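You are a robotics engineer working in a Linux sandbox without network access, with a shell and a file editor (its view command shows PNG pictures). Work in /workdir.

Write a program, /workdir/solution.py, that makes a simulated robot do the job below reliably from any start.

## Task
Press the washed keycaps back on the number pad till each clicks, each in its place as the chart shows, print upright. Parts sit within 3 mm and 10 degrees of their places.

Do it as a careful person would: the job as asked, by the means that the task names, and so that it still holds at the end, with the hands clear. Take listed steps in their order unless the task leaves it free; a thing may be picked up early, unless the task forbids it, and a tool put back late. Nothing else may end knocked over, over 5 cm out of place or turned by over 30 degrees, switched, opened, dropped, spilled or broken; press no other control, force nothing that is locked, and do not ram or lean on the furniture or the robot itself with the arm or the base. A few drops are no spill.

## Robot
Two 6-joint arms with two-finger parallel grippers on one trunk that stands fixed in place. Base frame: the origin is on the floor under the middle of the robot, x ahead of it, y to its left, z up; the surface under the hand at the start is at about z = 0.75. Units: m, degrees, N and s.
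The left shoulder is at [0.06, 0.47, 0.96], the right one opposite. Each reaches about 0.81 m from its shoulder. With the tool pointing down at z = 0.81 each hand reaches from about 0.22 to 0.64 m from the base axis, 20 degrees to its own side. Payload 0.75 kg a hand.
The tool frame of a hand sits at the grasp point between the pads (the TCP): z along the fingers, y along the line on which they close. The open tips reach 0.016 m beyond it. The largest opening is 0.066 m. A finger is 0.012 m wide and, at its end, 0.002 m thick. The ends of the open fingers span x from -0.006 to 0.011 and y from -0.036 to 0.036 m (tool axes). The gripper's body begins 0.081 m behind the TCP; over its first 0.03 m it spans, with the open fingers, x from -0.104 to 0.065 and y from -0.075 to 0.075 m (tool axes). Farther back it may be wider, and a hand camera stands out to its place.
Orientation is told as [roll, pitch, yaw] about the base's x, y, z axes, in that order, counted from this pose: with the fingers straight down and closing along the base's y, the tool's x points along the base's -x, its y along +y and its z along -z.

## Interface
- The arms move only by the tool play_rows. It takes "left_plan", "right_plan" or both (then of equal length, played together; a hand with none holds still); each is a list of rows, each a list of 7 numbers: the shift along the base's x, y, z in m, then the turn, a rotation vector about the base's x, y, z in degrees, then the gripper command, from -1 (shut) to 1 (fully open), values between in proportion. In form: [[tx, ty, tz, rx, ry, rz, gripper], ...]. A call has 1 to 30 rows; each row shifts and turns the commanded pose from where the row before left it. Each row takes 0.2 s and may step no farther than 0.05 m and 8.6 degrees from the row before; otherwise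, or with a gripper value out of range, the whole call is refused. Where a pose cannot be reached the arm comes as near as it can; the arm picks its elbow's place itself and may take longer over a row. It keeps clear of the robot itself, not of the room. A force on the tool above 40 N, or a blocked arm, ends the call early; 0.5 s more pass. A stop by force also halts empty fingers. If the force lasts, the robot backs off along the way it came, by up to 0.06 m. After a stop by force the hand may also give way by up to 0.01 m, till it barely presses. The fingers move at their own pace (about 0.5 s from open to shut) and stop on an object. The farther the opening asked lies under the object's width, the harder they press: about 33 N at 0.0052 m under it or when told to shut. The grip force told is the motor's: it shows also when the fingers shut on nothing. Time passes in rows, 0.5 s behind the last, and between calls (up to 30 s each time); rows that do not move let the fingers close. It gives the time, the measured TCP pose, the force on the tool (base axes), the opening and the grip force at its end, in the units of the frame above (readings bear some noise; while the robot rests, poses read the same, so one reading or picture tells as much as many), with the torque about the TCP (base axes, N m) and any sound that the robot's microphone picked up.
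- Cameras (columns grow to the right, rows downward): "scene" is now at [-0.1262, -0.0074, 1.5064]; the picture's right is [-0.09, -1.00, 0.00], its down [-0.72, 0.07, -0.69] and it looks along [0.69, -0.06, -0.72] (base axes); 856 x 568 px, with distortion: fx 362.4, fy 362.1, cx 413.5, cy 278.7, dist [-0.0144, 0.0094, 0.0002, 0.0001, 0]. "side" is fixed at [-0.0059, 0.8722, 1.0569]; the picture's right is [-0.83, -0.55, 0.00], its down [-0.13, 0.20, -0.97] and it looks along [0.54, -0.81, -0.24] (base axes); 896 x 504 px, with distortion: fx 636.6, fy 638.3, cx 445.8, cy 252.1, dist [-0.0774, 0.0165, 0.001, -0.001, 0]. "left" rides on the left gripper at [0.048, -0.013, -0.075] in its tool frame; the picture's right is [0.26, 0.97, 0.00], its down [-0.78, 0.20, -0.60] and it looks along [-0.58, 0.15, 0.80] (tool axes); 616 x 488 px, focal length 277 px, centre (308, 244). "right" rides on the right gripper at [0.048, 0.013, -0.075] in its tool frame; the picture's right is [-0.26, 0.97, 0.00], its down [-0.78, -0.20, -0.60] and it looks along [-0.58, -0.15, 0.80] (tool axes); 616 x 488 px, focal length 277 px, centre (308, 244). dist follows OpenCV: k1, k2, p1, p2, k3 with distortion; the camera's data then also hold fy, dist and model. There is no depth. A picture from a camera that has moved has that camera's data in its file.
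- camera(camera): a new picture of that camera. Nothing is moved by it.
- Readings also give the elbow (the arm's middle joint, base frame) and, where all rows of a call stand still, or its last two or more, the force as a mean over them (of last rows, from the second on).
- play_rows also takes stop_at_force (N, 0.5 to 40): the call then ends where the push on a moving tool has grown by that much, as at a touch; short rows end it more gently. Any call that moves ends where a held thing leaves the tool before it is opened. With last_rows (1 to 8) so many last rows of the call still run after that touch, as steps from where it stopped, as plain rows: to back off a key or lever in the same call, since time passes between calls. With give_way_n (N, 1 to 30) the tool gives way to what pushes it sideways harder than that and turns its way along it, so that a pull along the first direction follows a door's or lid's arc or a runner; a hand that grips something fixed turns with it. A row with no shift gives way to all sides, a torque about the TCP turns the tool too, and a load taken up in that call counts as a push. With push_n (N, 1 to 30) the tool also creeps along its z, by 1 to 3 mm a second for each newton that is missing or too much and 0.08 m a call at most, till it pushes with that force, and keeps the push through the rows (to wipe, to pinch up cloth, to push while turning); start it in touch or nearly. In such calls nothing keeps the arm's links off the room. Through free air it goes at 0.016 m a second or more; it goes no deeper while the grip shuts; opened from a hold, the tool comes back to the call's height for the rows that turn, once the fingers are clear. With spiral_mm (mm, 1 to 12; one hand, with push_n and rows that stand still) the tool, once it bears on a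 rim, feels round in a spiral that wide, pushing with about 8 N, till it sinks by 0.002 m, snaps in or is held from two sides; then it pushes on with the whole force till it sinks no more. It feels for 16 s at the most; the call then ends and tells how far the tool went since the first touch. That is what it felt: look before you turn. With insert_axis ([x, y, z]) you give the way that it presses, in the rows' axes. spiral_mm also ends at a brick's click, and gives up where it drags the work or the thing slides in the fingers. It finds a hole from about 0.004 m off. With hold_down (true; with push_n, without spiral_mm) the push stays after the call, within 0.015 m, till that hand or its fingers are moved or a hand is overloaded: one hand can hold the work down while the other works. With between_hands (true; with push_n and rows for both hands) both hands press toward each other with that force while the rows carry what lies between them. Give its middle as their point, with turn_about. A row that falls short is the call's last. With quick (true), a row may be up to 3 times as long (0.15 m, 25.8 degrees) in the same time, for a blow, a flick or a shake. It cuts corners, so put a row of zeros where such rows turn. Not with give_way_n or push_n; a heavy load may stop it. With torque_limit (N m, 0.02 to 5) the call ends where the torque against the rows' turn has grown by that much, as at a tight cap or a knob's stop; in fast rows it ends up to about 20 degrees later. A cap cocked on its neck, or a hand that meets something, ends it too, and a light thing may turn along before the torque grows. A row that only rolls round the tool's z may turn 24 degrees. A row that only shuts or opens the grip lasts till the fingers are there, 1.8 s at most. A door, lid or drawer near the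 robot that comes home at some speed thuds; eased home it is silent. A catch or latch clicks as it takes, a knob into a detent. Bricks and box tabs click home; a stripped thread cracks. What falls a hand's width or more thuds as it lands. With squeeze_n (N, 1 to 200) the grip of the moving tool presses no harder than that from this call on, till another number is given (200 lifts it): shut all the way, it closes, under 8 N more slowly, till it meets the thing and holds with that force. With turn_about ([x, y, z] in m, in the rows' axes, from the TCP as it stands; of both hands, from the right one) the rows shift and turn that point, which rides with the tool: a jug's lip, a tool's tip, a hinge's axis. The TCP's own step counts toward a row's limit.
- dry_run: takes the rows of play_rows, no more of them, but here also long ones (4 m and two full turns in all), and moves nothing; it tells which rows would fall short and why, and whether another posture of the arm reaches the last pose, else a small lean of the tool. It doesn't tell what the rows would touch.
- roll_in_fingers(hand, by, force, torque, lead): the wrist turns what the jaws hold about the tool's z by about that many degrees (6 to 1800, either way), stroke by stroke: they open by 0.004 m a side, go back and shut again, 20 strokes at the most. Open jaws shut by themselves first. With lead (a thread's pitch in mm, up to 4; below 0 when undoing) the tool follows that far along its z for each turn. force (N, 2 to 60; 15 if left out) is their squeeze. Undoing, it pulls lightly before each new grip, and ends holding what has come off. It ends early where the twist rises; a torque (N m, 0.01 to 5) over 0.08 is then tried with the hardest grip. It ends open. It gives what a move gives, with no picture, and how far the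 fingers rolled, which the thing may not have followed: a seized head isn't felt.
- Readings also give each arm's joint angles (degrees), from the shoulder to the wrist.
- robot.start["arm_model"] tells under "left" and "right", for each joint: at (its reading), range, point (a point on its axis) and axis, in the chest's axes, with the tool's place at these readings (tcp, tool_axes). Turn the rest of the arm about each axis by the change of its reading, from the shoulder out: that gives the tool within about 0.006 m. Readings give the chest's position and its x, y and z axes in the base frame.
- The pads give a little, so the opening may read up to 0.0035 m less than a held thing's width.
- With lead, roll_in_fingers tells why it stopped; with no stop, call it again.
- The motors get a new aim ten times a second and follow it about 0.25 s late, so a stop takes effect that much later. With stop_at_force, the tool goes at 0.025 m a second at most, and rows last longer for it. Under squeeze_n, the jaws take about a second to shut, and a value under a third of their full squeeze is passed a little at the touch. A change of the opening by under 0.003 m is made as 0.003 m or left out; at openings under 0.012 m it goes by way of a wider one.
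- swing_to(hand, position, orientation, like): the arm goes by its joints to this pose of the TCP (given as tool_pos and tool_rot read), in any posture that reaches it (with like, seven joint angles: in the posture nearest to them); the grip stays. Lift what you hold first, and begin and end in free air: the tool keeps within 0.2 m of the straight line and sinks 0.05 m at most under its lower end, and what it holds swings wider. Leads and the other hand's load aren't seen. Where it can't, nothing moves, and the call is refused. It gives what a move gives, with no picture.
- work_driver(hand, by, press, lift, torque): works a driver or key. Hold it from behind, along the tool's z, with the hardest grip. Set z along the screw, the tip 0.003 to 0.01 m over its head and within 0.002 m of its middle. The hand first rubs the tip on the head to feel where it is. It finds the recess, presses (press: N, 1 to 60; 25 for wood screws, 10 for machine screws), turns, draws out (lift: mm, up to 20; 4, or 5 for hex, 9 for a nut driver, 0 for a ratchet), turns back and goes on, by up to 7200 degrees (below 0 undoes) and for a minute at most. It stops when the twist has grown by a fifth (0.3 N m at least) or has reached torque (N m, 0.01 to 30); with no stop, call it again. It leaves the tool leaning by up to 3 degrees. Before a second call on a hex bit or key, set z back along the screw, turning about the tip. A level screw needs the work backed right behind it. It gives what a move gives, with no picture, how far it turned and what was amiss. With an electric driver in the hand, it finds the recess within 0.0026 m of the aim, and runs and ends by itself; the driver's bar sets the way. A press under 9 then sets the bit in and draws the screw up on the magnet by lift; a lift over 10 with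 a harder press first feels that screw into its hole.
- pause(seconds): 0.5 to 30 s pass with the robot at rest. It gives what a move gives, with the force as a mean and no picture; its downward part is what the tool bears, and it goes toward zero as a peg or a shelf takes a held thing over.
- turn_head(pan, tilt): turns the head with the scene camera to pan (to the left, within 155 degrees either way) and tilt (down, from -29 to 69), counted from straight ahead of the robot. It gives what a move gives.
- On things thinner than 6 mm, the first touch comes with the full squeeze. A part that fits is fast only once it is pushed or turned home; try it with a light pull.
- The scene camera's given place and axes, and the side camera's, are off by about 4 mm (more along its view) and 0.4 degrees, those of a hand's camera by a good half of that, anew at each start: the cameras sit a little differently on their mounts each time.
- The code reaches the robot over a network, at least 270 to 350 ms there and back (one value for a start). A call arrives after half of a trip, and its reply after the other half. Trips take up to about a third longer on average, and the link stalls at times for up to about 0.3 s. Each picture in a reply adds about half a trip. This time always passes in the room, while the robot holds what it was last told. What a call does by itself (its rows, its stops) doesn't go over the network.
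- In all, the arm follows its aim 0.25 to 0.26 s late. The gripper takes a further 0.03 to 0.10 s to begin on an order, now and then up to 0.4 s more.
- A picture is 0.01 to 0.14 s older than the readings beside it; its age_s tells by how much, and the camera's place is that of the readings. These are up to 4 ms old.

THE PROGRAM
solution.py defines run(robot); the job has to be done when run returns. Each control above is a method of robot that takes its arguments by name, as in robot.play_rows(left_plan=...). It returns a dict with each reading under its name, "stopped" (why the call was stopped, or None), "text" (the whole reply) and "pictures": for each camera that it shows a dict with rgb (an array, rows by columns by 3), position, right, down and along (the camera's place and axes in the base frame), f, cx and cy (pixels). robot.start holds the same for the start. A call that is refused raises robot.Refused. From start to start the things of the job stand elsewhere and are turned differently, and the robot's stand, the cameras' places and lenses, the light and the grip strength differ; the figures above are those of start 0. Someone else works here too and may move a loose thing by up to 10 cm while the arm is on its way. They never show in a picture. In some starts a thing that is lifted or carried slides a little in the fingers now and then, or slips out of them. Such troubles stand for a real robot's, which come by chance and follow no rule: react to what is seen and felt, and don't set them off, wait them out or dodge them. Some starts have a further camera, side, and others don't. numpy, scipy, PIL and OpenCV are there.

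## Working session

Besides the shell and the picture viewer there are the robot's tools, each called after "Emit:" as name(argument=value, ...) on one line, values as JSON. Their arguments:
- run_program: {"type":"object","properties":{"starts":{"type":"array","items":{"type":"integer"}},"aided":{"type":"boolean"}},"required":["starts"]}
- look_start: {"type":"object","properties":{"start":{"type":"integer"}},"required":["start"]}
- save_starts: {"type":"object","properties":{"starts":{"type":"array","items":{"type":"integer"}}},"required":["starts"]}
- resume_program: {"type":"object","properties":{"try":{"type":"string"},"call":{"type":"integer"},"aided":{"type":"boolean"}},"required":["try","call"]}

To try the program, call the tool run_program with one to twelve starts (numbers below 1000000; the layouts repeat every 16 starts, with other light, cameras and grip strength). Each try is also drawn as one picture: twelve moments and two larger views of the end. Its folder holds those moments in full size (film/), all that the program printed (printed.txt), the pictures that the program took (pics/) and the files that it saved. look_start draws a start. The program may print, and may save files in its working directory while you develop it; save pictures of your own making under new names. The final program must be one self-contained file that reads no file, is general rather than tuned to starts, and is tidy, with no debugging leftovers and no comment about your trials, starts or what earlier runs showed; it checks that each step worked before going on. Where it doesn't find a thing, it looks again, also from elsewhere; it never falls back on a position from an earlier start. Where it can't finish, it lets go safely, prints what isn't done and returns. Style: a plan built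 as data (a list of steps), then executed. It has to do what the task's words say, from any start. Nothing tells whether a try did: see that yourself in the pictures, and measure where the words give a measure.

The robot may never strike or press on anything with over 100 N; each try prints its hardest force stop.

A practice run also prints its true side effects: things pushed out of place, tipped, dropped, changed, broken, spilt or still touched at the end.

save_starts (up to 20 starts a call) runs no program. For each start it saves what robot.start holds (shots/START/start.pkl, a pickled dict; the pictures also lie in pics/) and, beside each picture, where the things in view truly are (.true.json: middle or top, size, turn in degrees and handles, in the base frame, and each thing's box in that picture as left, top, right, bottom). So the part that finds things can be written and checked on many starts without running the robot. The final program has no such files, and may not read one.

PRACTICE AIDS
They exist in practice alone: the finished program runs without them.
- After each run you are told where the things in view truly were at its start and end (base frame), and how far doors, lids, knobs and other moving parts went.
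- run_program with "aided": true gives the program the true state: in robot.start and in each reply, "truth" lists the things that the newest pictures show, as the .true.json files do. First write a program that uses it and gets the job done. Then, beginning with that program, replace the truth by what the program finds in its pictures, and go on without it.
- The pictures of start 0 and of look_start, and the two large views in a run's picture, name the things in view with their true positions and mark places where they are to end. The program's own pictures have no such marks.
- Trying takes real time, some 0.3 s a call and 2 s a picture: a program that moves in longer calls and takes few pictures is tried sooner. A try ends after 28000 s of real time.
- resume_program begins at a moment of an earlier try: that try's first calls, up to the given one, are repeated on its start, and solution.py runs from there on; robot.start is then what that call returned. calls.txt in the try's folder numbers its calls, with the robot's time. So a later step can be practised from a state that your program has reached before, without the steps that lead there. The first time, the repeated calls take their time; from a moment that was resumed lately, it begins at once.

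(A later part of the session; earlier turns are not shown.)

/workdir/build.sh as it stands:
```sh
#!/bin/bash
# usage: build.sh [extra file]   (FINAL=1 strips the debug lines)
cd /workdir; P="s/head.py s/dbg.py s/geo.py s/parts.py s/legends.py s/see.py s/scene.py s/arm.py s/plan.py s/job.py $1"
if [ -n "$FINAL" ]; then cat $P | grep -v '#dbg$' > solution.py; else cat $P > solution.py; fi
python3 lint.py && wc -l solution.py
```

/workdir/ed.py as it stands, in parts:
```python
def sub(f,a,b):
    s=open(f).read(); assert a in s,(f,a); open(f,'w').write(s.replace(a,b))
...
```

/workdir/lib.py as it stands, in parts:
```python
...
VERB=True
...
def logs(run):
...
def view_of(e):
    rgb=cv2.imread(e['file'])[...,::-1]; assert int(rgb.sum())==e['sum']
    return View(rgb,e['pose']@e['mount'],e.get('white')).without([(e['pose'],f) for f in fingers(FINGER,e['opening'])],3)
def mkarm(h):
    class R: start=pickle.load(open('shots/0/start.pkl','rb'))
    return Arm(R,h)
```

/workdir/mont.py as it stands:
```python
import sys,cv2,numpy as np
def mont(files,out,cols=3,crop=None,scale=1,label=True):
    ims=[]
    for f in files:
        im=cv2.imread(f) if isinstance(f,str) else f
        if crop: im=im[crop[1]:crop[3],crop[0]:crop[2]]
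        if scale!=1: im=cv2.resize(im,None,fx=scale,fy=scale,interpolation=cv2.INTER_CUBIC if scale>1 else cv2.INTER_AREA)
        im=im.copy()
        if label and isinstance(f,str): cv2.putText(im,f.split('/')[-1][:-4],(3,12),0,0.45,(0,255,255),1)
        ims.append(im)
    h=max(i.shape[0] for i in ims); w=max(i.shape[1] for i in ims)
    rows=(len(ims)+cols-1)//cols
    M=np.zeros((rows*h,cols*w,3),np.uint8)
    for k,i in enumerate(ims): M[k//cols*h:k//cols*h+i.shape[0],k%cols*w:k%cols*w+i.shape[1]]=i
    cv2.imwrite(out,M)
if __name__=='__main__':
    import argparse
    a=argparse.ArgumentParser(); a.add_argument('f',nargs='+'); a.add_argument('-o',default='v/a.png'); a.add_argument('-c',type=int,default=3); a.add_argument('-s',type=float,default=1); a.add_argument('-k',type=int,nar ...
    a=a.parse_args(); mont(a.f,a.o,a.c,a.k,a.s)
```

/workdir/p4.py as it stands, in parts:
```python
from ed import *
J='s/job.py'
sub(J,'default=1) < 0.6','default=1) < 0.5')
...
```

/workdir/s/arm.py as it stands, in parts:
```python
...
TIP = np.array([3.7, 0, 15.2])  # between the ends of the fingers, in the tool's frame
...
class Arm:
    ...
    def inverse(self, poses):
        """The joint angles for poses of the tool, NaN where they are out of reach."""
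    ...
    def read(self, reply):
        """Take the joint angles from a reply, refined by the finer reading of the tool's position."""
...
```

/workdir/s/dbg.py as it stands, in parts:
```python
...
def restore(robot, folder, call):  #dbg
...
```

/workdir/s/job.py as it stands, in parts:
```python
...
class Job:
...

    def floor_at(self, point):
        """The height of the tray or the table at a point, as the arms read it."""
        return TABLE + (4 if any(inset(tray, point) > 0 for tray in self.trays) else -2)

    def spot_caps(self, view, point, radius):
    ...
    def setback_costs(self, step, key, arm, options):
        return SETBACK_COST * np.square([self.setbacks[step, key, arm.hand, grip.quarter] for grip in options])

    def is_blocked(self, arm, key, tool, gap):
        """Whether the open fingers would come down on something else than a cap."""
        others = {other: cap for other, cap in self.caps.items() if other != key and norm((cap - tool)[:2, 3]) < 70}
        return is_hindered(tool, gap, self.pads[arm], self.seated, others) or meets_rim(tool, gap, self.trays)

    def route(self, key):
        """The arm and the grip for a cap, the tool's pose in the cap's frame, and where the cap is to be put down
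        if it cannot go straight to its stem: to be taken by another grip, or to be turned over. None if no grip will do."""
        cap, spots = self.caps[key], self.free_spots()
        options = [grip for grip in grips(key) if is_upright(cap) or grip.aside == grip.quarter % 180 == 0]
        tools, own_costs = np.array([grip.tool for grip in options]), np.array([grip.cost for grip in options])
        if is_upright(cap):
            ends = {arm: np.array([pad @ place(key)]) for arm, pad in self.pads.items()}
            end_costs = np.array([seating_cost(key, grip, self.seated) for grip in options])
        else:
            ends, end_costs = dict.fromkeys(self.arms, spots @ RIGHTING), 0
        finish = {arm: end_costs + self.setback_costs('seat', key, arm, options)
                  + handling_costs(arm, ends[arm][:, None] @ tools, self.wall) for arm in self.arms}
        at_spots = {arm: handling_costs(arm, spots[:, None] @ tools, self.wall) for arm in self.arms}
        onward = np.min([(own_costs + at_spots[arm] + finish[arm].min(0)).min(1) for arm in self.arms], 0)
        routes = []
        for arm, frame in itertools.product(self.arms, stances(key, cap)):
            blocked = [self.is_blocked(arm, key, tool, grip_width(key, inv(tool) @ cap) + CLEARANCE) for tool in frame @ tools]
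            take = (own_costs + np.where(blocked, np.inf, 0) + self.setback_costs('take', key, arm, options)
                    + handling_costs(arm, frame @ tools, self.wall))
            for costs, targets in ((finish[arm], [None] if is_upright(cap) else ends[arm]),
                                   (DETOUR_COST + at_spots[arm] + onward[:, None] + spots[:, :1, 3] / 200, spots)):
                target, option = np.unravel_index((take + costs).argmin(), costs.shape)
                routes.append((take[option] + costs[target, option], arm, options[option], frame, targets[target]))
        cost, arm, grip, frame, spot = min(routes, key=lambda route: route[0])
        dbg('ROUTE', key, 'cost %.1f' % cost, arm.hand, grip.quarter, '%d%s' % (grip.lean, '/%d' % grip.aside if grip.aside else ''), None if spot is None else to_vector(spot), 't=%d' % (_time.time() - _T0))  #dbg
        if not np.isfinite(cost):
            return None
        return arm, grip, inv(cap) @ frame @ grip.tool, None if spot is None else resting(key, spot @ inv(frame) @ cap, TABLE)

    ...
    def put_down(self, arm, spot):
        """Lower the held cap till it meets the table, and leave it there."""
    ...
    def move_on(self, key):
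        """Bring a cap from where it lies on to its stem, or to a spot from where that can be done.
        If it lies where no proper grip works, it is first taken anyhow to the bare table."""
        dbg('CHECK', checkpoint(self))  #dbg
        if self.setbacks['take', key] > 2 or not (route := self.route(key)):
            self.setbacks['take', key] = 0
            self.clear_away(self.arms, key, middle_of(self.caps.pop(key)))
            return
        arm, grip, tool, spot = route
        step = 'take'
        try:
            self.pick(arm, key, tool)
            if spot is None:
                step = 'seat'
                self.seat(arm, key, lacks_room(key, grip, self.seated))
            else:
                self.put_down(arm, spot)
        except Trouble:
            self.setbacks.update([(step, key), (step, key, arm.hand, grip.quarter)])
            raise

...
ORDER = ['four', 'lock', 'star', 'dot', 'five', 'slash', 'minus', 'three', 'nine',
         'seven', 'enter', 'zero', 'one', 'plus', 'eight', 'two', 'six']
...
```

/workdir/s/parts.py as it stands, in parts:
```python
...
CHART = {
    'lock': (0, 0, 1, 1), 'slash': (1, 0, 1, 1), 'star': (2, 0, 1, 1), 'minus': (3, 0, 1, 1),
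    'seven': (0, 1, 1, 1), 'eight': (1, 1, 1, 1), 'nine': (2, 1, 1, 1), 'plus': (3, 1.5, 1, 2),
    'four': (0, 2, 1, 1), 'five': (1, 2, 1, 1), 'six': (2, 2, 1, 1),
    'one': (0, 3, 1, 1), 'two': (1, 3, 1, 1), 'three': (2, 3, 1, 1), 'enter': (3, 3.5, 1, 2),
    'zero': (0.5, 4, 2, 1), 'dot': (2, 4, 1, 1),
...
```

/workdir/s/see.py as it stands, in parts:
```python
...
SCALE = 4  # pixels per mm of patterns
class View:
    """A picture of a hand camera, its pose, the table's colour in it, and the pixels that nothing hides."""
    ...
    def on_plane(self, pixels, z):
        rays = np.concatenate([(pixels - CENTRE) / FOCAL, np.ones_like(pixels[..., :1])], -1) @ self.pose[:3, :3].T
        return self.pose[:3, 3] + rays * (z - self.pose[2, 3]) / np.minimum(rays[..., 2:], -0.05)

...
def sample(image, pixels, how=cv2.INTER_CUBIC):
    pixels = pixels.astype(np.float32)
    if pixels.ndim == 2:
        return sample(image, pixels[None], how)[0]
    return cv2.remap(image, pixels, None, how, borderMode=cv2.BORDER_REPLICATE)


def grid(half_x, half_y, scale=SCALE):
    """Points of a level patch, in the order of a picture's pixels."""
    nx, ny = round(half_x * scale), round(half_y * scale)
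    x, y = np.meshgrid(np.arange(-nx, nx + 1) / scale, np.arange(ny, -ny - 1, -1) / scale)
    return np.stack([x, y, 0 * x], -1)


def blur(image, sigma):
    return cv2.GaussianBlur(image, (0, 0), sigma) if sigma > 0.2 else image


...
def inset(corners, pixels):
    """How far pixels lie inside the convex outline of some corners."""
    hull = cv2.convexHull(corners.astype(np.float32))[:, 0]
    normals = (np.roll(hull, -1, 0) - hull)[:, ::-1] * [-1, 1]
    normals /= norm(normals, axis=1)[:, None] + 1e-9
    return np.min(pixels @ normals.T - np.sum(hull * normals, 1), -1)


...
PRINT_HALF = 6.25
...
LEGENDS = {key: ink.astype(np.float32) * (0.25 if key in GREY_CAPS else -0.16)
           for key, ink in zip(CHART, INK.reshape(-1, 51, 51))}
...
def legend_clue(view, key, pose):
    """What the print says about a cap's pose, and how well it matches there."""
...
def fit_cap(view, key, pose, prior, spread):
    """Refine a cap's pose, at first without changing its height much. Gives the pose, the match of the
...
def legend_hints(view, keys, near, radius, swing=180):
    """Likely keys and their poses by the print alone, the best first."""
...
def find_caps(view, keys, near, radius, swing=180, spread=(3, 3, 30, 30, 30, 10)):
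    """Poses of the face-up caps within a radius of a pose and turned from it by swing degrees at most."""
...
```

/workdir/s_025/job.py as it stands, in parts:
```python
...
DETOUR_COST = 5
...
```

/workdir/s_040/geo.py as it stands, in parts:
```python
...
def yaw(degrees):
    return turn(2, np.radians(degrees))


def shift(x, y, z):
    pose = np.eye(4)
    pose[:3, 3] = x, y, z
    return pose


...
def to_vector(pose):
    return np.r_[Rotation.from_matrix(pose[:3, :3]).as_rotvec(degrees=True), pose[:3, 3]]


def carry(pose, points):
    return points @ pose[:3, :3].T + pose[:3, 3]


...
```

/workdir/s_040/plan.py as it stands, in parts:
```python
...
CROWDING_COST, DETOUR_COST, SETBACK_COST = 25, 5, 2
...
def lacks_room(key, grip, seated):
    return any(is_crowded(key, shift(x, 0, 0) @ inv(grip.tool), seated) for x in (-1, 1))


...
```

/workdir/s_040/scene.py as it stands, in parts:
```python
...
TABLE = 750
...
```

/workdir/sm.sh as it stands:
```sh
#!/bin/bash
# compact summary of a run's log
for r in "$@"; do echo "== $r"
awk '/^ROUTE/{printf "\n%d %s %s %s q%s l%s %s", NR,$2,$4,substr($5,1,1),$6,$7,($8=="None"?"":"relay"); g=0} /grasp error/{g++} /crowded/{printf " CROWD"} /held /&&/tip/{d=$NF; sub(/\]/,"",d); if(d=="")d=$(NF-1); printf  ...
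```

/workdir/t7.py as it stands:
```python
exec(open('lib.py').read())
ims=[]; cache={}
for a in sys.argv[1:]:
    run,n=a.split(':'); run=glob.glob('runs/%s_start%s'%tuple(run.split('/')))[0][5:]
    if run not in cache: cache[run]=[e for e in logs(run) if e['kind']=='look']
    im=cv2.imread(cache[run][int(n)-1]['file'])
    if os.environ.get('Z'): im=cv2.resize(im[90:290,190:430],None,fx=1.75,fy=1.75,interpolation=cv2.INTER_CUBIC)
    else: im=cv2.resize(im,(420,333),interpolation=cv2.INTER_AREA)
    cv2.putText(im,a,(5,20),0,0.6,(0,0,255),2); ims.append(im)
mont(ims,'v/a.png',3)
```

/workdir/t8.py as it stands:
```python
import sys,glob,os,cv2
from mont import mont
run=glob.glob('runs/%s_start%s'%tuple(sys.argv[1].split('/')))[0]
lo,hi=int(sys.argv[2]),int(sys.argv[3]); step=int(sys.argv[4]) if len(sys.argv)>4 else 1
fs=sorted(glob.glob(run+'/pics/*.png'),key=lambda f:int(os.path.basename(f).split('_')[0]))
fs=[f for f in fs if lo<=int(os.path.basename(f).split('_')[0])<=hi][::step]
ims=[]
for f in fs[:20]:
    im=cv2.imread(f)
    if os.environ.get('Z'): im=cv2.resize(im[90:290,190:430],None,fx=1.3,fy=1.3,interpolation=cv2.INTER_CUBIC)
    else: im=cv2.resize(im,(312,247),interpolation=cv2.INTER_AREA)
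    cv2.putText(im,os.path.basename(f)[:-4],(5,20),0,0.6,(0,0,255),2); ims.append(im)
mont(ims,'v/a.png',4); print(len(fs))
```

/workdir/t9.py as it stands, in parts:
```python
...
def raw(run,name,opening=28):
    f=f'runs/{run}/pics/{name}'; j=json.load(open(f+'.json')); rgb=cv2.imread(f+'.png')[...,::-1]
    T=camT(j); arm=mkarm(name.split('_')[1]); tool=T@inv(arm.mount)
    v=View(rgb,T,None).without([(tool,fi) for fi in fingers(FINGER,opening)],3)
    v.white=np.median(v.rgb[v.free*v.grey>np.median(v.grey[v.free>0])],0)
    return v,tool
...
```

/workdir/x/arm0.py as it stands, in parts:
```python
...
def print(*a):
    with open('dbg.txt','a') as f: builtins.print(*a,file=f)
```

View /workdir/v/a.png

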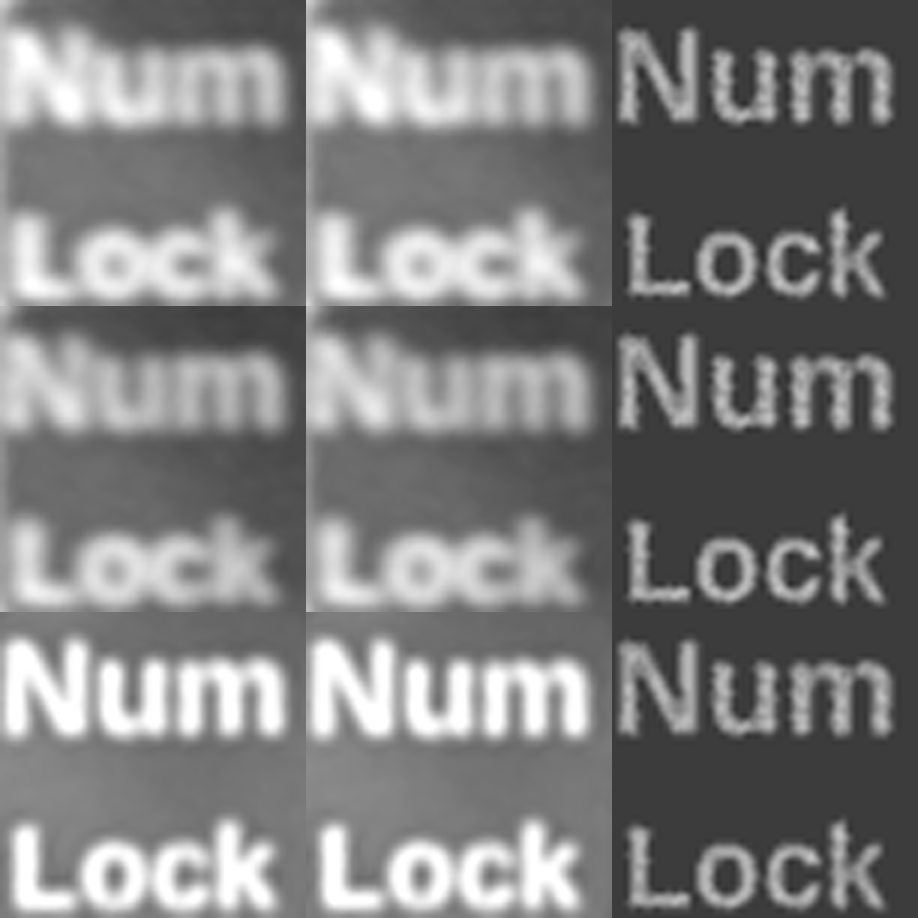

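```bash
cd /workdir && ls runs | tr '\n' ' '; df -h . | tail -1; grep -n "sharpness" s/*.py | cut -c1-170; cat > t11.py <<'E'
__name__='x'
exec(open('t9.py').read()); VERB=False
S=[]
for a,b in (('101_right','103_right'),('147_right','149_right'),('128_left','130_left')):
    v,tool=raw('045_start107',a)
    p=v.on_plane(np.array([287.,80]) if 'right' in a else np.array([293.,193]),762)
    cap=find_caps(v,['lock'],shift(*p[:2],760.4),25)['lock']; S.append((v,'lock',cap))
    v,tool=raw('045_start107',b)
    near=shift(0,0,760.36-cap[2,3])@cap
    k,h=legend_hints(v,['lock'],near,4,0)[0]
    S.append((v,k,fit_cap(v,k,h,h,(3,3,30,30,30,10))[0]))
H=[]
for run in sorted(glob.glob('runs/038_*')):
    L=logs(run[5:]); last=None
    for e in L:
        if e['kind']=='look': last=e
        if e['kind']=='held' and 'file' in last: H.append((view_of(last),e['key'],e['pose']))
print(len(H))
old=View.sharpness
def facing(v,pose):
    eye=(inv(pose)@v.pose)[:3,3]; return abs(eye[2])/norm(eye)
for p,c in (0,1),(0.5,1),(1,1),(1.5,1),(2,1),(1,0.9),(1,0.8):
    View.sharpness=lambda v,pose: c*old(v,pose)*facing(v,pose)**p
    m=np.array([legend_clue(*s)[1] for s in H]); lk=np.array([s[1]=='lock' for s in H])
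    print(p,c,np.array([legend_clue(*s)[1] for s in S]),'held',np.percentile(m,[0,5,25,50]),'lock',np.sort(m[lk]))
E
python3 t11.py
```

```text
002_start0 003_start0 004_start16 005_start0 006_start0 007_start0 008_start0 009_start0 010_start0 011_start0 012_start0 013_start0 014_start0 015_start0 016_start0 017_start0 018_start0 019_start0 019_start19 019_start39 020_start0 021_start0 021_start1 021_start2 022_start0 023_start0 024_start0 025_start0 025_start1 025_start3 025_start4 025_start5 025_start6 026_start1 027_start1 028_start0 028_start1 029_start1 030_start1 031_start1 032_start1 032_start5 033_start2 033_start8 034_start2 034_start8 035_start8 036_start8 037_start10 037_start12 037_start14 038_start1 038_start10 038_start2 038_start3 038_start5 038_start8 039_start0 039_start2 039_start4 039_start6 039_start7 039_start9 040_start0 040_start10 040_start2 040_start6 040_start7 040_start9 041_start2 042_start9 043_start2 044_start9 045_start100 045_start102 045_start105 045_start107 045_start109 045_start111 /dev/vda        252G  6.6G   75G   9% /
s/see.py:28:    def sharpness(self, pose):
s/see.py:174:def legend(key, sharpness, scale=SCALE):
s/see.py:176:    softer = 0.55 * np.sqrt(max(min(sharpness, scale) ** -2 - 3.0 ** -2, 0))
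s/see.py:191:    pattern = legend(key, view.sharpness(pose))
s/see.py:223:    image = blur(image, 0.4 * view.sharpness(near) / scale)
s/see.py:247:    patterns = [legend(key, view.sharpness(near), 2) for key in keys]
s/see.py:282:            dbg('      found', key, 'match %.2f share %.2f sharp %.1f' % (match, share, view.sharpness(pose)), to_vector(pose))  #dbg
s/see.py:408:        pattern = legend(key, view.sharpness(pose)) if key in seated else stem((inv(pose) @ view.pose)[:3, 3])
s/see.py:429:    on_edge = find_edges(view.rgb, pixels, normals, 2 * view.sharpness(pad))[1] > 8 if len(pixels) > 20 else [True]
s/see.py:459:    colour, sharpness = likeness(view, key), view.sharpness(pad)
s/see.py:469:            cv2.circle(odd, middle, round(5 * sharpness), float(min(4 * (0.85 - score), 1)), -1)
s/see.py:470:    return blur(odd * colour, 5 * sharpness) - blur((1 - colour) * view.free, 2.5 * sharpness)
208
0 1 [0.82 0.69 0.82 0.7  0.88 0.89] held [0.08 0.85 0.92 0.94] lock [0.74 0.91 0.91 0.94 0.94 0.96]
0.5 1 [0.84 0.76 0.83 0.77 0.88 0.89] held [0.09 0.86 0.92 0.94] lock [0.83 0.91 0.93 0.94 0.94 0.96]
1 1 [0.86 0.82 0.85 0.82 0.88 0.89] held [0.11 0.86 0.93 0.95] lock [0.89 0.92 0.94 0.94 0.96 0.96]
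1.5 1 [0.87 0.87 0.87 0.87 0.88 0.89] held [0.14 0.85 0.93 0.95] lock [0.85 0.94 0.94 0.95 0.96 0.97]
2 1 [0.89 0.92 0.89 0.92 0.88 0.89] held [0.06 0.76 0.92 0.95] lock [0.71 0.95 0.95 0.96 0.96 0.97]
1 0.9 [0.89 0.85 0.89 0.86 0.91 0.93] held [0.12 0.88 0.93 0.95] lock [0.89 0.95 0.96 0.96 0.97 0.97]
1 0.8 [0.93 0.89 0.92 0.89 0.94 0.95] held [0.12 0.87 0.93 0.96] lock [0.88 0.97 0.97 0.97 0.97 0.97]
```

```bash
cd /workdir && python3 t8.py 045/100 480 570; python3 - <<'E'
__name__='x'
exec(open('t9.py').read()); VERB=False
for n in '483_left','485_left','509_left','511_left':
    try: v,tool=raw('045_start100',n)
    except Exception as e: print(n,e); continue
    print(n,carry(tool,TIP),tool[:3,2],np.degrees(mkarm('left').inverse(tool)))
E
```

```text
10
483_left [576.26 395.72 826.08] [ 0.16 -0.3  -0.94] [ -1.49  34.47  84.32 -21.98  52.88  80.99]
485_left [572.25 397.83 776.06] [ 0.16 -0.29 -0.94] [ -1.5   39.06  86.75 -23.46  46.48  83.21]
509_left [569.61 396.72 825.79] [ 0.16 -0.29 -0.94] [ -1.62  33.38  86.24 -21.5   52.08  80.14]
511_left [569.57 397.11 776.07] [ 0.18 -0.29 -0.94] [ -1.77  38.21  88.45 -23.52  44.72  80.32]
```

View /workdir/v/a.png

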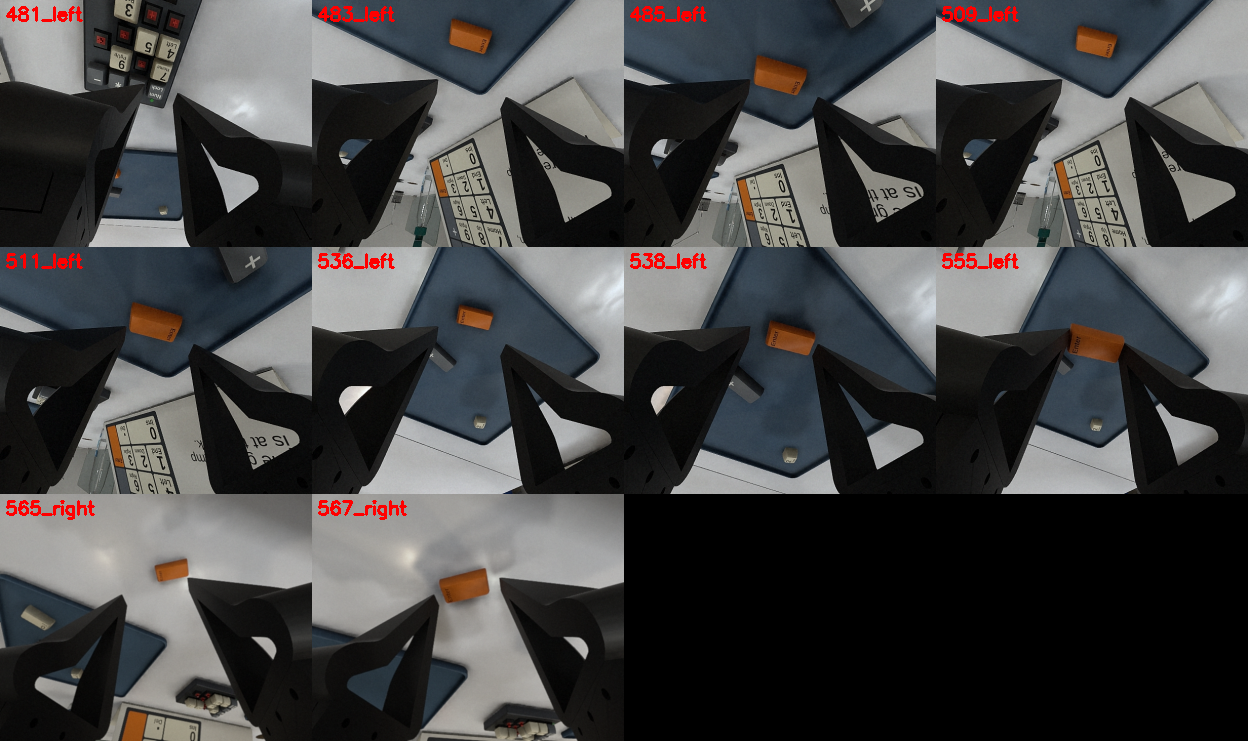

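```bash
cd /workdir && cp -r s s_045 && python3 - <<'E'
from ed import *
sub('s/see.py','''def legend(key, sharpness, scale=SCALE):
    """A cap's print as it looks in a picture with that many pixels per mm."""
''','''def legend(view, key, pose, scale=SCALE):
    """A cap's print as it looks in a view: softer from afar and at a slant."""
    eye = (inv(pose) @ view.pose)[:3, 3]
    sharpness = view.sharpness(pose) * max(abs(eye[2]) / norm(eye), 0.6)
''')
sub('s/see.py','pattern = legend(key, view.sharpness(pose))\n','pattern = legend(view, key, pose)\n')
sub('s/see.py','legend(key, view.sharpness(near), 2)','legend(view, key, near, 2)')
sub('s/see.py','legend(key, view.sharpness(pose)) if','legend(view, key, pose) if')
sub('s/job.py','''    def floor_at(self, point):
        """The height of the tray or the table at a point, as the arms read it."""
        return TABLE + (4 if any(inset(tray, point) > 0 for tray in self.trays) else -2)
''','''    def is_on_tray(self, point):
        return any(inset(tray, point) > 0 for tray in self.trays)

    def floor_at(self, point):
        """The height of the tray or the table at a point, as the arms read it."""
        return TABLE + (4 if self.is_on_tray(point) else -2)
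''')
sub('s/job.py','''    def is_blocked(self''','''    def taking(self, key):
        """Setbacks in taking a cap from a tray are counted apart from those on the table."""
        return 'take' if self.is_on_tray(self.caps[key][:2, 3]) else 'retake'

    def is_blocked(self''')
sub('s/job.py','''        onward = np.min([(own_costs + at_spots[arm] + finish[arm].min(0)).min(1) for arm in self.arms], 0)
''','''        onward = np.min([(own_costs + self.setback_costs('retake', key, arm, options) + at_spots[arm]
                          + finish[arm].min(0)).min(1) for arm in self.arms], 0)
        onward += DETOUR_COST + SETBACK_COST * self.setbacks['detour', key] + spots[:, 0, 3] / 200
''')
sub('s/job.py',"self.setback_costs('take', key, arm, options)","self.setback_costs(self.taking(key), key, arm, options)")
sub('s/job.py',"(DETOUR_COST + at_spots[arm] + onward[:, None] + spots[:, :1, 3] / 200, spots)","(at_spots[arm] + onward[:, None], spots)")
sub('s/job.py','''        if self.setbacks['take', key] > 2 or not (route := self.route(key)):
            self.setbacks['take', key] = 0
''','''        step = self.taking(key)
        if self.setbacks[step, key] > 2 or not (route := self.route(key)):
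            self.setbacks[step, key] = 0
''')
sub('s/job.py','''        step = 'take'
''','')
sub('s/job.py','''                self.put_down(arm, spot)
        except''','''                self.put_down(arm, spot)
                self.setbacks['detour', key] += 1
        except''')
E
diff s_045/job.py s/job.py | head -70
cat > t12.py <<'E'
exec(open('lib.py').read()); VERB=False
# survey pictures of logged runs: keys found with the old and the new template blur
new=legend
def old(view,key,pose,scale=SCALE):
    softer = 0.55 * np.sqrt(max(min(view.sharpness(pose), scale) ** -2 - 3.0 ** -2, 0))
    return sample(blur(LEGENDS[key], softer * SCALE), 25 + grid(PRINT_HALF, PRINT_HALF, scale)[..., :2] * [SCALE, -SCALE])
for run in sorted(glob.glob('runs/038_*'))[:5]:
    L=[e for e in logs(run[5:]) if e['kind']=='look']
    for e in L[2:10:2]:
        v=view_of(e); p=carry(e['pose'],TIP)
        R=[]
        for legend in old,new: R.append(find_caps(v,list(CHART),shift(*p[:2],766.4),80))
        a,b=R; d=[to_vector(inv(a[k])@b[k]) for k in a if k in b]
        print(run[5:],len(a),len(b),set(a)-set(b),set(b)-set(a),np.abs(d).max(0) if d else '')
E
time python3 t12.py
```

```text
129a130,132
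>     def is_on_tray(self, point):
>         return any(inset(tray, point) > 0 for tray in self.trays)
> 
132c135
<         return TABLE + (4 if any(inset(tray, point) > 0 for tray in self.trays) else -2)
---
>         return TABLE + (4 if self.is_on_tray(point) else -2)
305a309,312
>     def taking(self, key):
>         """Setbacks in taking a cap from a tray are counted apart from those on the table."""
>         return 'take' if self.is_on_tray(self.caps[key][:2, 3]) else 'retake'
> 
325c332,334
<         onward = np.min([(own_costs + at_spots[arm] + finish[arm].min(0)).min(1) for arm in self.arms], 0)
---
>         onward = np.min([(own_costs + self.setback_costs('retake', key, arm, options) + at_spots[arm]
>                           + finish[arm].min(0)).min(1) for arm in self.arms], 0)
>         onward += DETOUR_COST + SETBACK_COST * self.setbacks['detour', key] + spots[:, 0, 3] / 200
329c338
<             take = (own_costs + np.where(blocked, np.inf, 0) + self.setback_costs('take', key, arm, options)
---
>             take = (own_costs + np.where(blocked, np.inf, 0) + self.setback_costs(self.taking(key), key, arm, options)
332c341
<                                    (DETOUR_COST + at_spots[arm] + onward[:, None] + spots[:, :1, 3] / 200, spots)):
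---
>                                    (at_spots[arm] + onward[:, None], spots)):
600,601c609,611
<         if self.setbacks['take', key] > 2 or not (route := self.route(key)):
<             self.setbacks['take', key] = 0
---
>         step = self.taking(key)
>         if self.setbacks[step, key] > 2 or not (route := self.route(key)):
>             self.setbacks[step, key] = 0
605d614
<         step = 'take'
612a622
>                 self.setbacks['detour', key] += 1
038_start1 5 5 set() set() [0.76 0.31 0.15 0.14 0.43 0.57]
038_start1 3 3 set() set() [0.16 0.4  0.14 0.05 0.04 0.09]
038_start1 5 5 set() set() [0.14 0.22 0.08 0.02 0.01 0.03]
038_start1 4 4 set() set() [0.03 0.04 0.05 0.02 0.03 0.06]
038_start10 5 5 set() set() [0.27 0.08 0.08 0.03 0.06 0.07]
038_start10 3 3 set() set() [0.15 0.16 0.01 0.1  0.03 0.3 ]
038_start10 4 4 set() set() [0.02 0.03 0.04 0.01 0.01 0.04]
038_start10 3 3 set() set() [0.09 0.1  0.08 0.02 0.05 0.08]
038_start2 3 3 set() set() [0.04 0.04 0.02 0.01 0.01 0.02]
038_start2 4 4 set() set() [0.08 0.03 0.05 0.01 0.03 0.12]
038_start2 6 6 set() set() [0.21 0.44 0.24 0.28 0.48 0.59]
038_start2 3 3 set() set() [0.11 0.11 0.03 0.01 0.04 0.06]
038_start3 7 7 set() set() [0.64 0.33 0.31 0.03 0.32 0.4 ]
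038_start3 3 3 set() set() [0.16 0.07 0.08 0.01 0.03 0.03]
038_start3 5 5 set() set() [0.6  0.45 0.08 0.21 0.43 0.56]
038_start3 4 4 set() set() [0.09 0.03 0.02 0.03 0.05 0.07]
038_start5 6 6 set() set() [0.63 0.31 0.05 0.16 0.38 0.54]
038_start5 2 2 set() set() [0.01 0.06 0.01 0.02 0.01 0.06]
038_start5 6 6 set() set() [0.19 0.05 0.06 0.04 0.13 0.17]
038_start5 3 3 set() set() [0.19 0.15 0.03 0.09 0.09 0.29]
real	0m41.199s
user	0m41.167s
sys	0m0.156s
```

```bash
cd /workdir && cat > t13.py <<'E'
import os
os.environ['PARTS']='head dbg legends geo parts see scene arm plan job'
exec(open('lib.py').read()); VERB=False
rng=np.random.default_rng(0)
for run in sorted(glob.glob('runs/038_*')):
  for rep in range(2):
    first=pickle.loads(zlib.decompress(bytes.fromhex(open(run+'/states.pkl').readline())))[0]
    class R: start=None
    job=restore(R,run[5:],first)
    turn_=yaw(rng.uniform(0,360))
    job.pads={a:p@turn_ for a,p in job.pads.items()}
    out=[]
    for key in ORDER:
        if key not in job.caps: job.seated.add(key); continue
        s=''; fails=rng.choice([0,2,3])
        for n in range(20):
            step=job.taking(key); r=job.route(key)
            if r is None: s+='N'; break
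            arm,grip,tool,spot=r
            if fails and rng.random()<0.7:
                fails-=1; st=step if spot is not None or rng.random()<0.6 else 'seat'
                job.setbacks.update([(st,key),(st,key,arm.hand,grip.quarter)]); s+='x'; continue
            if spot is None: s+='S' if not lacks_room(key,grip,job.seated) else 'C'; job.seated.add(key); job.caps.pop(key); break
            job.caps[key]=shift(*rng.normal(0,4,2),0)@spot@yaw(rng.normal(0,4)); job.setbacks['detour',key]+=1; s+='d'
        out.append(s)
    print(run[5:],' '.join(out),flush=True)
E
(python3 t13.py > t13.out 2>&1 &) ; sleep 45; cat t13.out; ./build.sh
```

```text
038_start1 xS dS dxxS xxS dS S S S xxS dS dS xxxS dS S xxC xxxdC xxxC
038_start1 xS xdxS S xdS S xS S S xdxS S S dS dS xxdS C C C
038_start10 dS S xxxS xxxdS S xdxxS dxxS xS xS xxdS S xxxdS xxxdS S dC xxC xxdC
1885 solution.py
```

Emit:
run_program(starts=[100,107])

```text
start 100: the program ran to its end; ended at 1879 s after 948 calls; force stops 0; side effects: none; picture: runs/046_start100/film.png
truly, at the start (base frame, m): number pad middle [0.539, 0.185, 0.758], turned -5.0 degrees; lock keycap middle [0.51, 0.394, 0.76], turned -98.0 degrees; slash keycap middle [0.445, -0.022, 0.76], turned -100.0 degrees; star keycap middle [0.561, 0.526, 0.76], turned -98.0 degrees; minus keycap middle [0.504, -0.03, 0.76], turned -29.0 degrees; seven keycap middle [0.433, -0.083, 0.76], turned -109.0 degrees; eight keycap middle [0.538, -0.164, 0.76], turned -89.0 degrees; nine keycap middle [0.445, 0.452, 0.76], turned 172.0 degrees; plus keycap middle [0.564, 0.455, 0.76], turned -101.0 degrees; four keycap middle [0.489, -0.091, 0.76], turned -98.0 degrees; five keycap middle [0.505, 0.525, 0.76], turned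 -92.0 degrees; six keycap middle [0.481, -0.154, 0.76], turned -8.0 degrees; one keycap middle [0.545, -0.101, 0.76], turned -77.0 degrees; two keycap middle [0.445, 0.518, 0.76], turned -65.0 degrees; three keycap middle [0.508, 0.458, 0.76], turned -173.0 degrees; enter keycap middle [0.568, 0.395, 0.76], turned -71.0 degrees
truly, at the end (base frame, m): number pad middle [0.541, 0.184, 0.758], turned -5.0 degrees; lock keycap middle [0.515, 0.22, 0.778], turned -5.0 degrees; slash keycap middle [0.534, 0.219, 0.778], turned -5.0 degrees; star keycap middle [0.553, 0.217, 0.778], turned -4.0 degrees; minus keycap middle [0.572, 0.216, 0.778], turned -5.0 degrees; seven keycap middle [0.514, 0.201, 0.778], turned -5.0 degrees; eight keycap middle [0.533, 0.2, 0.778], turned -5.0 degrees; nine keycap middle [0.552, 0.198, 0.778], turned -5.0 degrees; plus keycap middle [0.57, 0.187, 0.778], turned -6.0 degrees; four keycap middle [0.512, 0.182, 0.778], turned -5.0 degrees; five keycap middle [0.531, 0.181, 0.778], turned -5.0 degrees; six keycap middle [0.55, 0.179, 0.778], turned -5.0 degrees; one keycap middle [0.511, 0.163, 0.778], turned -5.0 degrees; two keycap middle [0.53, 0.162, 0.778], turned -4.0 degrees; three keycap middle [0.549, 0.16, 0.778], turned -6.0 degrees; enter keycap middle [0.567, 0.149, 0.778], turned -4.0 degrees
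Trouble: the fingers do not get to the minus cap.
Trouble: the minus cap does not lie on its stem.
Trouble: the zero cap is not where it was.
Trouble: the fingers do not get to the zero cap.
Trouble: the zero cap is not where it was.
Trouble: the fingers missed the zero cap.
Trouble: the one cap is not where it was.
Trouble: the one cap is not where it was.
Trouble: the eight cap is not where it was.
All caps are on the pad.

start 107: the program ran to its end; ended at 1618 s after 855 calls; force stops 0; side effects: none; picture: runs/046_start107/film.png
truly, at the start (base frame, m): number pad middle [0.489, -0.1, 0.758], turned -107.0 degrees; lock keycap middle [0.515, 0.253, 0.76], turned -102.0 degrees; slash keycap middle [0.46, -0.233, 0.76], turned -90.0 degrees; star keycap middle [0.573, 0.382, 0.76], turned -101.0 degrees; minus keycap middle [0.519, -0.23, 0.76], turned -19.0 degrees; seven keycap middle [0.458, -0.295, 0.76], turned -99.0 degrees; eight keycap middle [0.576, -0.356, 0.76], turned -78.0 degrees; nine keycap middle [0.454, 0.314, 0.76], turned 168.0 degrees; plus keycap middle [0.572, 0.311, 0.76], turned -104.0 degrees; four keycap middle [0.515, -0.293, 0.76], turned -88.0 degrees; five keycap middle [0.518, 0.384, 0.76], turned -96.0 degrees; six keycap middle [0.518, -0.356, 0.76], turned 2.0 degrees; one keycap middle [0.572, -0.293, 0.76], turned -67.0 degrees; two keycap middle [0.458, 0.381, 0.76], turned -68.0 degrees; three keycap middle [0.517, 0.317, 0.76], turned -177.0 degrees; enter keycap middle [0.573, 0.251, 0.76], turned -75.0 degrees
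truly, at the end (base frame, m): number pad middle [0.485, -0.103, 0.758], turned -109.0 degrees; lock keycap middle [0.527, -0.087, 0.778], turned -107.0 degrees; slash keycap middle [0.521, -0.105, 0.778], turned -108.0 degrees; star keycap middle [0.514, -0.123, 0.778], turned -109.0 degrees; minus keycap middle [0.508, -0.141, 0.778], turned -109.0 degrees; seven keycap middle [0.509, -0.08, 0.778], turned -112.0 degrees; eight keycap middle [0.503, -0.098, 0.778], turned -109.0 degrees; nine keycap middle [0.496, -0.116, 0.778], turned -109.0 degrees; plus keycap middle [0.481, -0.131, 0.778], turned -109.0 degrees; four keycap middle [0.491, -0.074, 0.778], turned -108.0 degrees; five keycap middle [0.485, -0.092, 0.778], turned -107.0 degrees; six keycap middle [0.478, -0.11, 0.778], turned -110.0 degrees; one keycap middle [0.473, -0.068, 0.778], turned -110.0 degrees; two keycap middle [0.466, -0.086, 0.778], turned -108.0 degrees; three keycap middle [0.46, -0.104, 0.778], turned -109.0 degrees; enter keycap middle [0.445, -0.119, 0.778], turned -108.0 degrees
Trouble: the star cap is not where it was.
Trouble: the pad is not where it was.
All caps are on the pad.
```

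```bash
cd /workdir; cat t13.out; ./sm.sh 046_start100 | cut -c1-330; head -12 runs/046_start100/dbg.txt | cut -c1-200
```

```text
038_start1 xS dS dxxS xxS dS S S S xxS dS dS xxxS dS S xxC xxxdC xxxC
038_start1 xS xdxS S xdS S xS S S xdxS S S dS dS xxdS C C C
038_start10 dS S xxxS xxxdS S xdxxS dxxS xS xS xxdS S xxxdS xxxdS S dC xxC xxdC
038_start10 dS S S dS xxS xxxdS xdS S xS dxxS S xxdS dxxxS S dC C dC
038_start2 dxxS xxxS S dS xxS xdxS dxS S xxxS dS xS dS dxxS S dxC C dC
038_start2 xxdS xxS S dxxS xS xdxS xdxS xS S dS S xdxxS dxxxS xxxdS xdxxC C xxxdC
038_start3 dS xxS xxS dS S dS xxxdS xxS S xdxS xS dxS dxxS xxdS xxdC C dC
038_start3 dxxxS S xxS xdxS xxS xxdS xxdS S S dxC xdS dS dC xxxdS xxxdC C xxxdC
038_start5 xdS xxxdS S xxdS dxxS xxxS dxxxS xS xS dxS xxxS xdS dS C C dC
038_start5 xxxdS S xxS xxxdS xxdS S dS S xxS dS S dS xxxdS C xxxC xxdC
038_start8 S S xxS xxS xxxdS xxdxS dS xdxS dxxS xxS xS S S dxxxS xxdC C xxC
038_start8 S xxdS S dS xxxS S xxdS S S xxS xdxS xxxS xdxS xxxdS C C C
== 046_start100

52 four 8.3 r q0 l10 relay g4 d-6.5 m0.93
65 four 0.7 l q270 l0 g3 d-9.9 m0.94 o o c c c c RETRY o o c p20*
113 lock 0.7 l q90 l0 g1 d-8.8 m0.96 o o o c c c p20*
148 star 2.7 l q180 l5 g1 d-7.4 m0.93 o o c p20*
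177 dot 17.7 r q0 l30 relay g4 d-7.1 m0.91
191 dot 2.9 l q0 l-15 g2 d-10.6 m0.93 o o o o c STEM 0.94 1.00 [ 0.09 0.56 -0.17 -0.09 -0.01 1.45] f f f p20*
242 five 1.6 l q180 l5 g2 d-10.1 m0.96 g2 d-7.8 m0.95 o o c p20*
273 slash 9.8 r q0 l10 relay g6 d-8.5 m0.91
289 slash 1.6 l q0 l-5 g2 d-10.6 m0.93 o o c p20*
318 minus 14.5 r q270 l20 relay !333:the fingers do not get to the minus cap 
336 minus 14.8 r q90 l-20 relay g2 d-5.9 m0.90
347 minus 4.3 l q0 l-15 g1 d-9.4 m0.93 o o c c c c STEM 0.94 0.54 [-0.79 -5.48 -1.31 2.72 0.63 -3.38] !376:the minus cap does not lie on its stem 
378 STRAY search minus [576.68 205.82] STEM 0.92 0.75 [ 1.75 1.39 -0.64 0.8 -0.19 0.3 ] STEM 0.93 0.97 [ 0.62 -0.2 -0.04 0.06 -0.14 1.06] f f f p20*
395 three 4.3 l q90 l15 g4 d-9.5 m0.95 o o o c c c c p20 p27 g4 d-10.3 m0.95 NOCLICK [4.49 1.83 4.51] RETRY o o o c p20*
466 nine 1.6 l q90 l10 g4 d-8.9 m0.95 o o c p20*
500 seven 7.3 r q180 l0 relay g1 d-9.3 m0.93
511 seven 0.9 l q90 l0 g8 d-6.6 m0.93 o o c p20*
547 enter 4.9 l q0 l-20 g6 d-7.9 m0.90 o o o c p20*
588 zero 7.8 r q180 l0 relay g2 d-9.7 m0.95
600 zero 1.3 l q180 l5 !604:the zero cap is not where it was 
607 zero 11.1 l q180 l30 relay !622:the fingers do not get to the zero cap 
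625 zero 14.1 r q180 l0 relay !630:the zero cap is not where it was 
632 STRAY search zero [291.24 10.44]
637 STRAY clear zero cost 0.0 [-222.07 -209.77 -8.49] [-222.27 -209.74 -11.48] -85.72687787026317 !641:the fingers missed the zero cap 
643 STRAY search zero [306.29 -16.93]
647 zero 2.5 l q0 l-5 g2 d-9.5 m0.93 o o o o c p20*
694 one 10.2 r q270 l15 relay g6 d-6.5 m0.94
709 one 0.8 l q270 l0 !713:the one cap is not where it was 
716 one 5.7 l q180 l30 relay !721:the one cap is not where it was 
723 STRAY search one [291.23 24.61]
727 one 2.8 l q270 l0 g3 d-9.5 m0.94 g3 d-7.9 m0.94 o o o c c p20*
763 plus 16.8 l q0 l5 relay g1 d-9.4 m0.94
774 plus 10.0 l q90 l20/-8 g2 d-8.5 m0.92 o o c STEM 0.94 1.00 [ 1.07 0.66 -0.22 0.06 -0.08 1.5 ] f f f f p20*
815 eight 26.7 l q90 l5 !817:the eight cap is not where it was 
819 STRAY search eight [323.48 -26.58] STEM 0.33 0.40 [ 3. -0.52 1.15 2.9 0.19 -1.27] STEM 0.04 0.55 [12.91 -9.19 7.95 0.08 -1.63 3.04] STEM 0.10 0.52 [ 9.35 1.02 -0.4 -0.76 2.71 4.95]
844 eight 34.2 r q270 l10 relay g5 d-7.5 m0.95
858 eight 26.7 l q270 l-5 g3 d-10.7 m0.94 CROWD o o STEM 0.95 0.97 [-0.02 0. 0.13 -0.09 -0.18 0.89] f f p20*
895 two 27.2 l q180 l5 g4 d-9.5 m0.93 CROWD o o STEM 0.95 0.85 [ 1.7 -1.94 -0.14 0.04 -0.05 1.57] f f f p20 p27*
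949 STRAY inspect set() set()
951 six 34.2 r q90 l0 relay g3 d-8.1 m0.96
963 six 27.7 l q0 l-10 g8 d-9.8 m0.93 CROWD o o o STEM 0.94 0.93 [ 0.14 -3.8 -1.07 0.32 0.34 -0.09] f f f p20*
1024 STRAY inspect set() set()
    look 1 left t=8
   mount left [ 0.09 -0.06  0.09  3.74  0.48 -1.09] 0.09 0.97
    look 2 right t=15
   mount right [-0.03 -0.06 -0.19 -0.41  0.42  0.93] 0.11 1.0
trays [array([498.13, -94.97], dtype=float32), array([520.83, 466.26], dtype=float32)] pad [563.62 190.24] wall [  0.04 611.27]
    look 3 right t=27
      found zero match 0.97 share 1.00 sharp 2.2 [   2.03    0.48 -123.16  412.81 -142.98  767.71]
      found six match 0.97 share 1.00 sharp 1.8 [   2.74   -0.64   -9.11  477.12 -148.92  766.86]
      found seven match 0.96 share 1.00 sharp 1.9 [   2.09    0.86 -110.32  431.12  -76.83  769.16]
      found four match 0.94 share 1.00 sharp 1.6 [  2.25   1.17 -99.78 487.26 -86.19 768.31]
    look 4 right t=33
      found eight match 0.97 share 0.98 sharp 1.8 [   1.83    0.64  -90.67  536.19 -160.15  768.49]
```

```bash
cd /workdir && sed -n '318,335p;588,648p;694,727p' runs/046_start100/dbg.txt | cut -c1-170
```

```text
ROUTE minus cost 14.5 right 270 20 [  0.     0.    30.   290.     0.   762.36] t=792
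    look 70 right t=802
      found minus match 0.90 share 0.85 sharp 1.7 [  4.56  -3.86 -30.48 501.81 -25.87 762.36]
    look 71 right t=806
      found minus match 0.91 share 0.63 sharp 2.6 [  5.73   1.97 -31.11 502.26 -28.45 762.36]
      grasp error [1.91 1.97 6.21] [ 5.05  0.25 -4.53]
      grasp error [2.56 2.42 6.31] [ 5.76  0.57 -4.33]
      grasp error [2.47 2.36 6.32] [ 5.66  0.53 -4.38]
      grasp error [1.63 1.97 6.22] [ 4.92  0.01 -4.58]
      grasp error [1.14 1.74 6.12] [ 4.46 -0.28 -4.67]
      grasp error [1.31 1.65 5.87] [ 4.37 -0.07 -4.45]
      grasp error [1.22 1.55 6.05] [ 4.33 -0.11 -4.67]
      grasp error [1.53 1.91 6.06] [ 4.76 -0.03 -4.48]
      grasp error [1.79 2.29 6.38] [ 5.31 -0.02 -4.58]
      grasp error [1.8  1.34 6.14] [ 4.49  0.49 -4.73]
TROUBLE the fingers do not get to the minus cap 
    look 72 right t=839
CHECK 300
ROUTE zero cost 7.8 right 180 0 [  0.     0.   180.   290.     0.   762.36] t=1502
    look 127 right t=1515
      found zero match 0.96 share 1.00 sharp 1.9 [   0.29    1.4  -123.29  413.66 -144.53  767.99]
    look 128 right t=1519
      found zero match 0.96 share 1.00 sharp 2.6 [   0.91    0.72 -123.66  413.86 -146.12  768.11]
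      grasp error [-0.96 -0.41 -2.27] [0.91 0.56 2.26]
      grasp error [ 0.54 -0.08 -0.97] [-0.21 -0.5   0.97]
    look 129 right t=1530
      held zero match 0.95 share 1.00 [-0.94 -0.27  0.31  0.25  0.32  0.04] opening 17.4 tip [-0.47  0.28 -9.72]
      down 3 [0.95 1.32 3.76] [1.2, 1.3, 2.6]
      down 9 [1.48 3.17 8.38] [0.3, -1.2, 10.4]
CHECK 562
ROUTE zero cost 1.3 left 180 5 None t=1547
    look 130 left t=1557
      reads zero 0.00
      lying zero | 0.93 t98 h-88 z749 | 0.90 t91 h93 z747 | 0.84 t97 h-163 z745
TROUBLE the zero cap is not where it was 
    look 131 left t=1559
CHECK 566
ROUTE zero cost 11.1 left 180 30 [-36.47  63.17  52.08 293.29 -74.3  760.75] t=1559
    look 132 left t=1563
      follow 0.75 0.78 [3.57 4.32] [-74.81  73.98  71.33 288.62  -5.8  764.6 ]
    look 133 left t=1567
      follow 0.68 0.75 [1.45 0.43] [-75.93  76.57  70.13 289.68  -5.22 765.21]
      grasp error [ 1.28 -7.14 14.84] [13.61 -0.06 -9.36]
      grasp error [ 1.09 -7.48 14.84] [13.89  0.15 -9.18]
      grasp error [ 0.6  -6.98 15.01] [13.51  0.62 -9.57]
      grasp error [ 0.46 -6.43 14.86] [12.95  0.73 -9.7 ]
      grasp error [ 0.57 -6.45 14.88] [12.98  0.62 -9.72]
      grasp error [ 0.65 -6.35 14.86] [12.89  0.52 -9.75]
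      grasp error [ 0.73 -6.32 14.79] [12.83  0.44 -9.71]
      grasp error [ 1.08 -5.71 14.86] [ 12.37   0.07 -10.08]
      grasp error [ 1.23 -5.38 14.76] [ 12.05  -0.11 -10.16]
      grasp error [ 1.81 -5.4  14.59] [ 12.02  -0.69 -10.02]
TROUBLE the fingers do not get to the zero cap 
    look 134 left t=1599
CHECK 583
ROUTE zero cost 14.1 right 180 0 [  -0.     -0.   -120.    290.   -120.    762.36] t=1600
    look 135 right t=1613
      follow 0.37 0.55 [ 1.64 15.8 ] [-74.3   78.65  70.37 291.24  10.44 764.92]
    look 136 right t=1616
      follow 0.36 0.46 [-0.11 -2.14] [-73.84  78.64  71.18 291.05   8.05 765.85]
TROUBLE the zero cap is not where it was 
    look 137 right t=1622
STRAY search zero [291.24  10.44]
    look 138 left t=1637
      found zero match 0.94 share 0.93 sharp 1.4 [   3.09   -5.71 -177.31  305.86  -19.91  764.36]
      found eight match 0.77 share 0.65 sharp 1.3 [ -5.12  -2.37   0.68 323.48 -26.58 756.36]
CHECK 594
STRAY clear zero cost 0.0 [-222.07 -209.77   -8.49] [-222.27 -209.74  -11.48] -85.72687787026317
    look 139 right t=1658
      grasp error [-0.46 -1.76 -0.61] [1.76 0.46 0.61]
      grasp error [-0.05  0.13 -0.4 ] [-0.13  0.05  0.4 ]
TROUBLE the fingers missed the zero cap 
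    look 140 right t=1670
STRAY search zero [306.29 -16.93]
    look 141 right t=1675
      found zero match 0.96 share 0.97 sharp 1.5 [  -2.72    2.11 -179.52  299.27    5.08  762.52]
CHECK 607
ROUTE zero cost 2.5 left 0 -5 None t=1677
    look 142 left t=1693
ROUTE one cost 10.2 right 270 15 [  0.     0.    30.   290.    40.   762.36] t=1792
    look 151 right t=1806
      found one match 0.96 share 0.98 sharp 1.8 [  3.15  -0.01 -78.72 542.73 -96.07 767.55]
    look 152 right t=1809
      found one match 0.95 share 1.00 sharp 2.6 [  2.99   0.45 -78.92 542.93 -98.1  768.56]
      grasp error [0.85 1.14 2.54] [ 1.73 -1.04 -2.09]
      grasp error [1.48 1.33 2.79] [ 2.43 -1.12 -2.14]
      grasp error [0.63 0.44 2.23] [ 1.31 -0.39 -1.92]
      grasp error [1.01 0.61 1.45] [ 1.47 -0.45 -1.05]
      grasp error [0.5  1.7  1.51] [ 1.2  -1.63 -1.15]
      grasp error [-0.18 -0.04  0.84] [ 0.07 -0.03 -0.86]
    look 153 right t=1825
      held one match 0.94 share 1.00 [ 0.48 -0.62 -0.07 -0.51  0.13  0.03] opening 16.6 tip [-0.14  4.86 -6.45]
      down 3 [1.32 2.54 6.79] [1.1, 2.0, 0.3]
CHECK 670
ROUTE one cost 0.8 left 270 0 None t=1851
    look 154 left t=1862
      reads one 0.13
      lying one | 0.92 t178 h-148 z745 | 0.86 t100 h122 z747 | 0.77 t98 h-58 z747
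TROUBLE the one cap is not where it was 
    look 155 left t=1864
CHECK 674
ROUTE one cost 5.7 left 180 30 [-36.47  63.17  52.08 293.29 -74.3  760.75] t=1865
    look 156 left t=1871
      follow 0.71 0.69 [2.54 6.72] [-52.64 169.86  -5.42 291.23  24.61 744.2 ]
    look 157 left t=1875
      follow 0.60 0.49 [-1.22  1.11] [-51.42 168.4   -3.77 289.04  26.22 744.54]
TROUBLE the one cap is not where it was 
    look 158 left t=1880
STRAY search one [291.23  24.61]
    look 159 left t=1886
      found one match 0.94 share 0.80 sharp 1.5 [ -2.12  -2.34  32.65 290.    16.86 763.05]
CHECK 683
ROUTE one cost 2.8 left 270 0 None t=1887
```

```bash
cd /workdir && python3 t7.py 046/100:71 046/100:129 046/100:130 046/100:132 046/100:133 046/100:138 046/100:153 046/100:154 046/100:156 046/100:157 046/100:159 046/100:135
```

```text
(no output)
```

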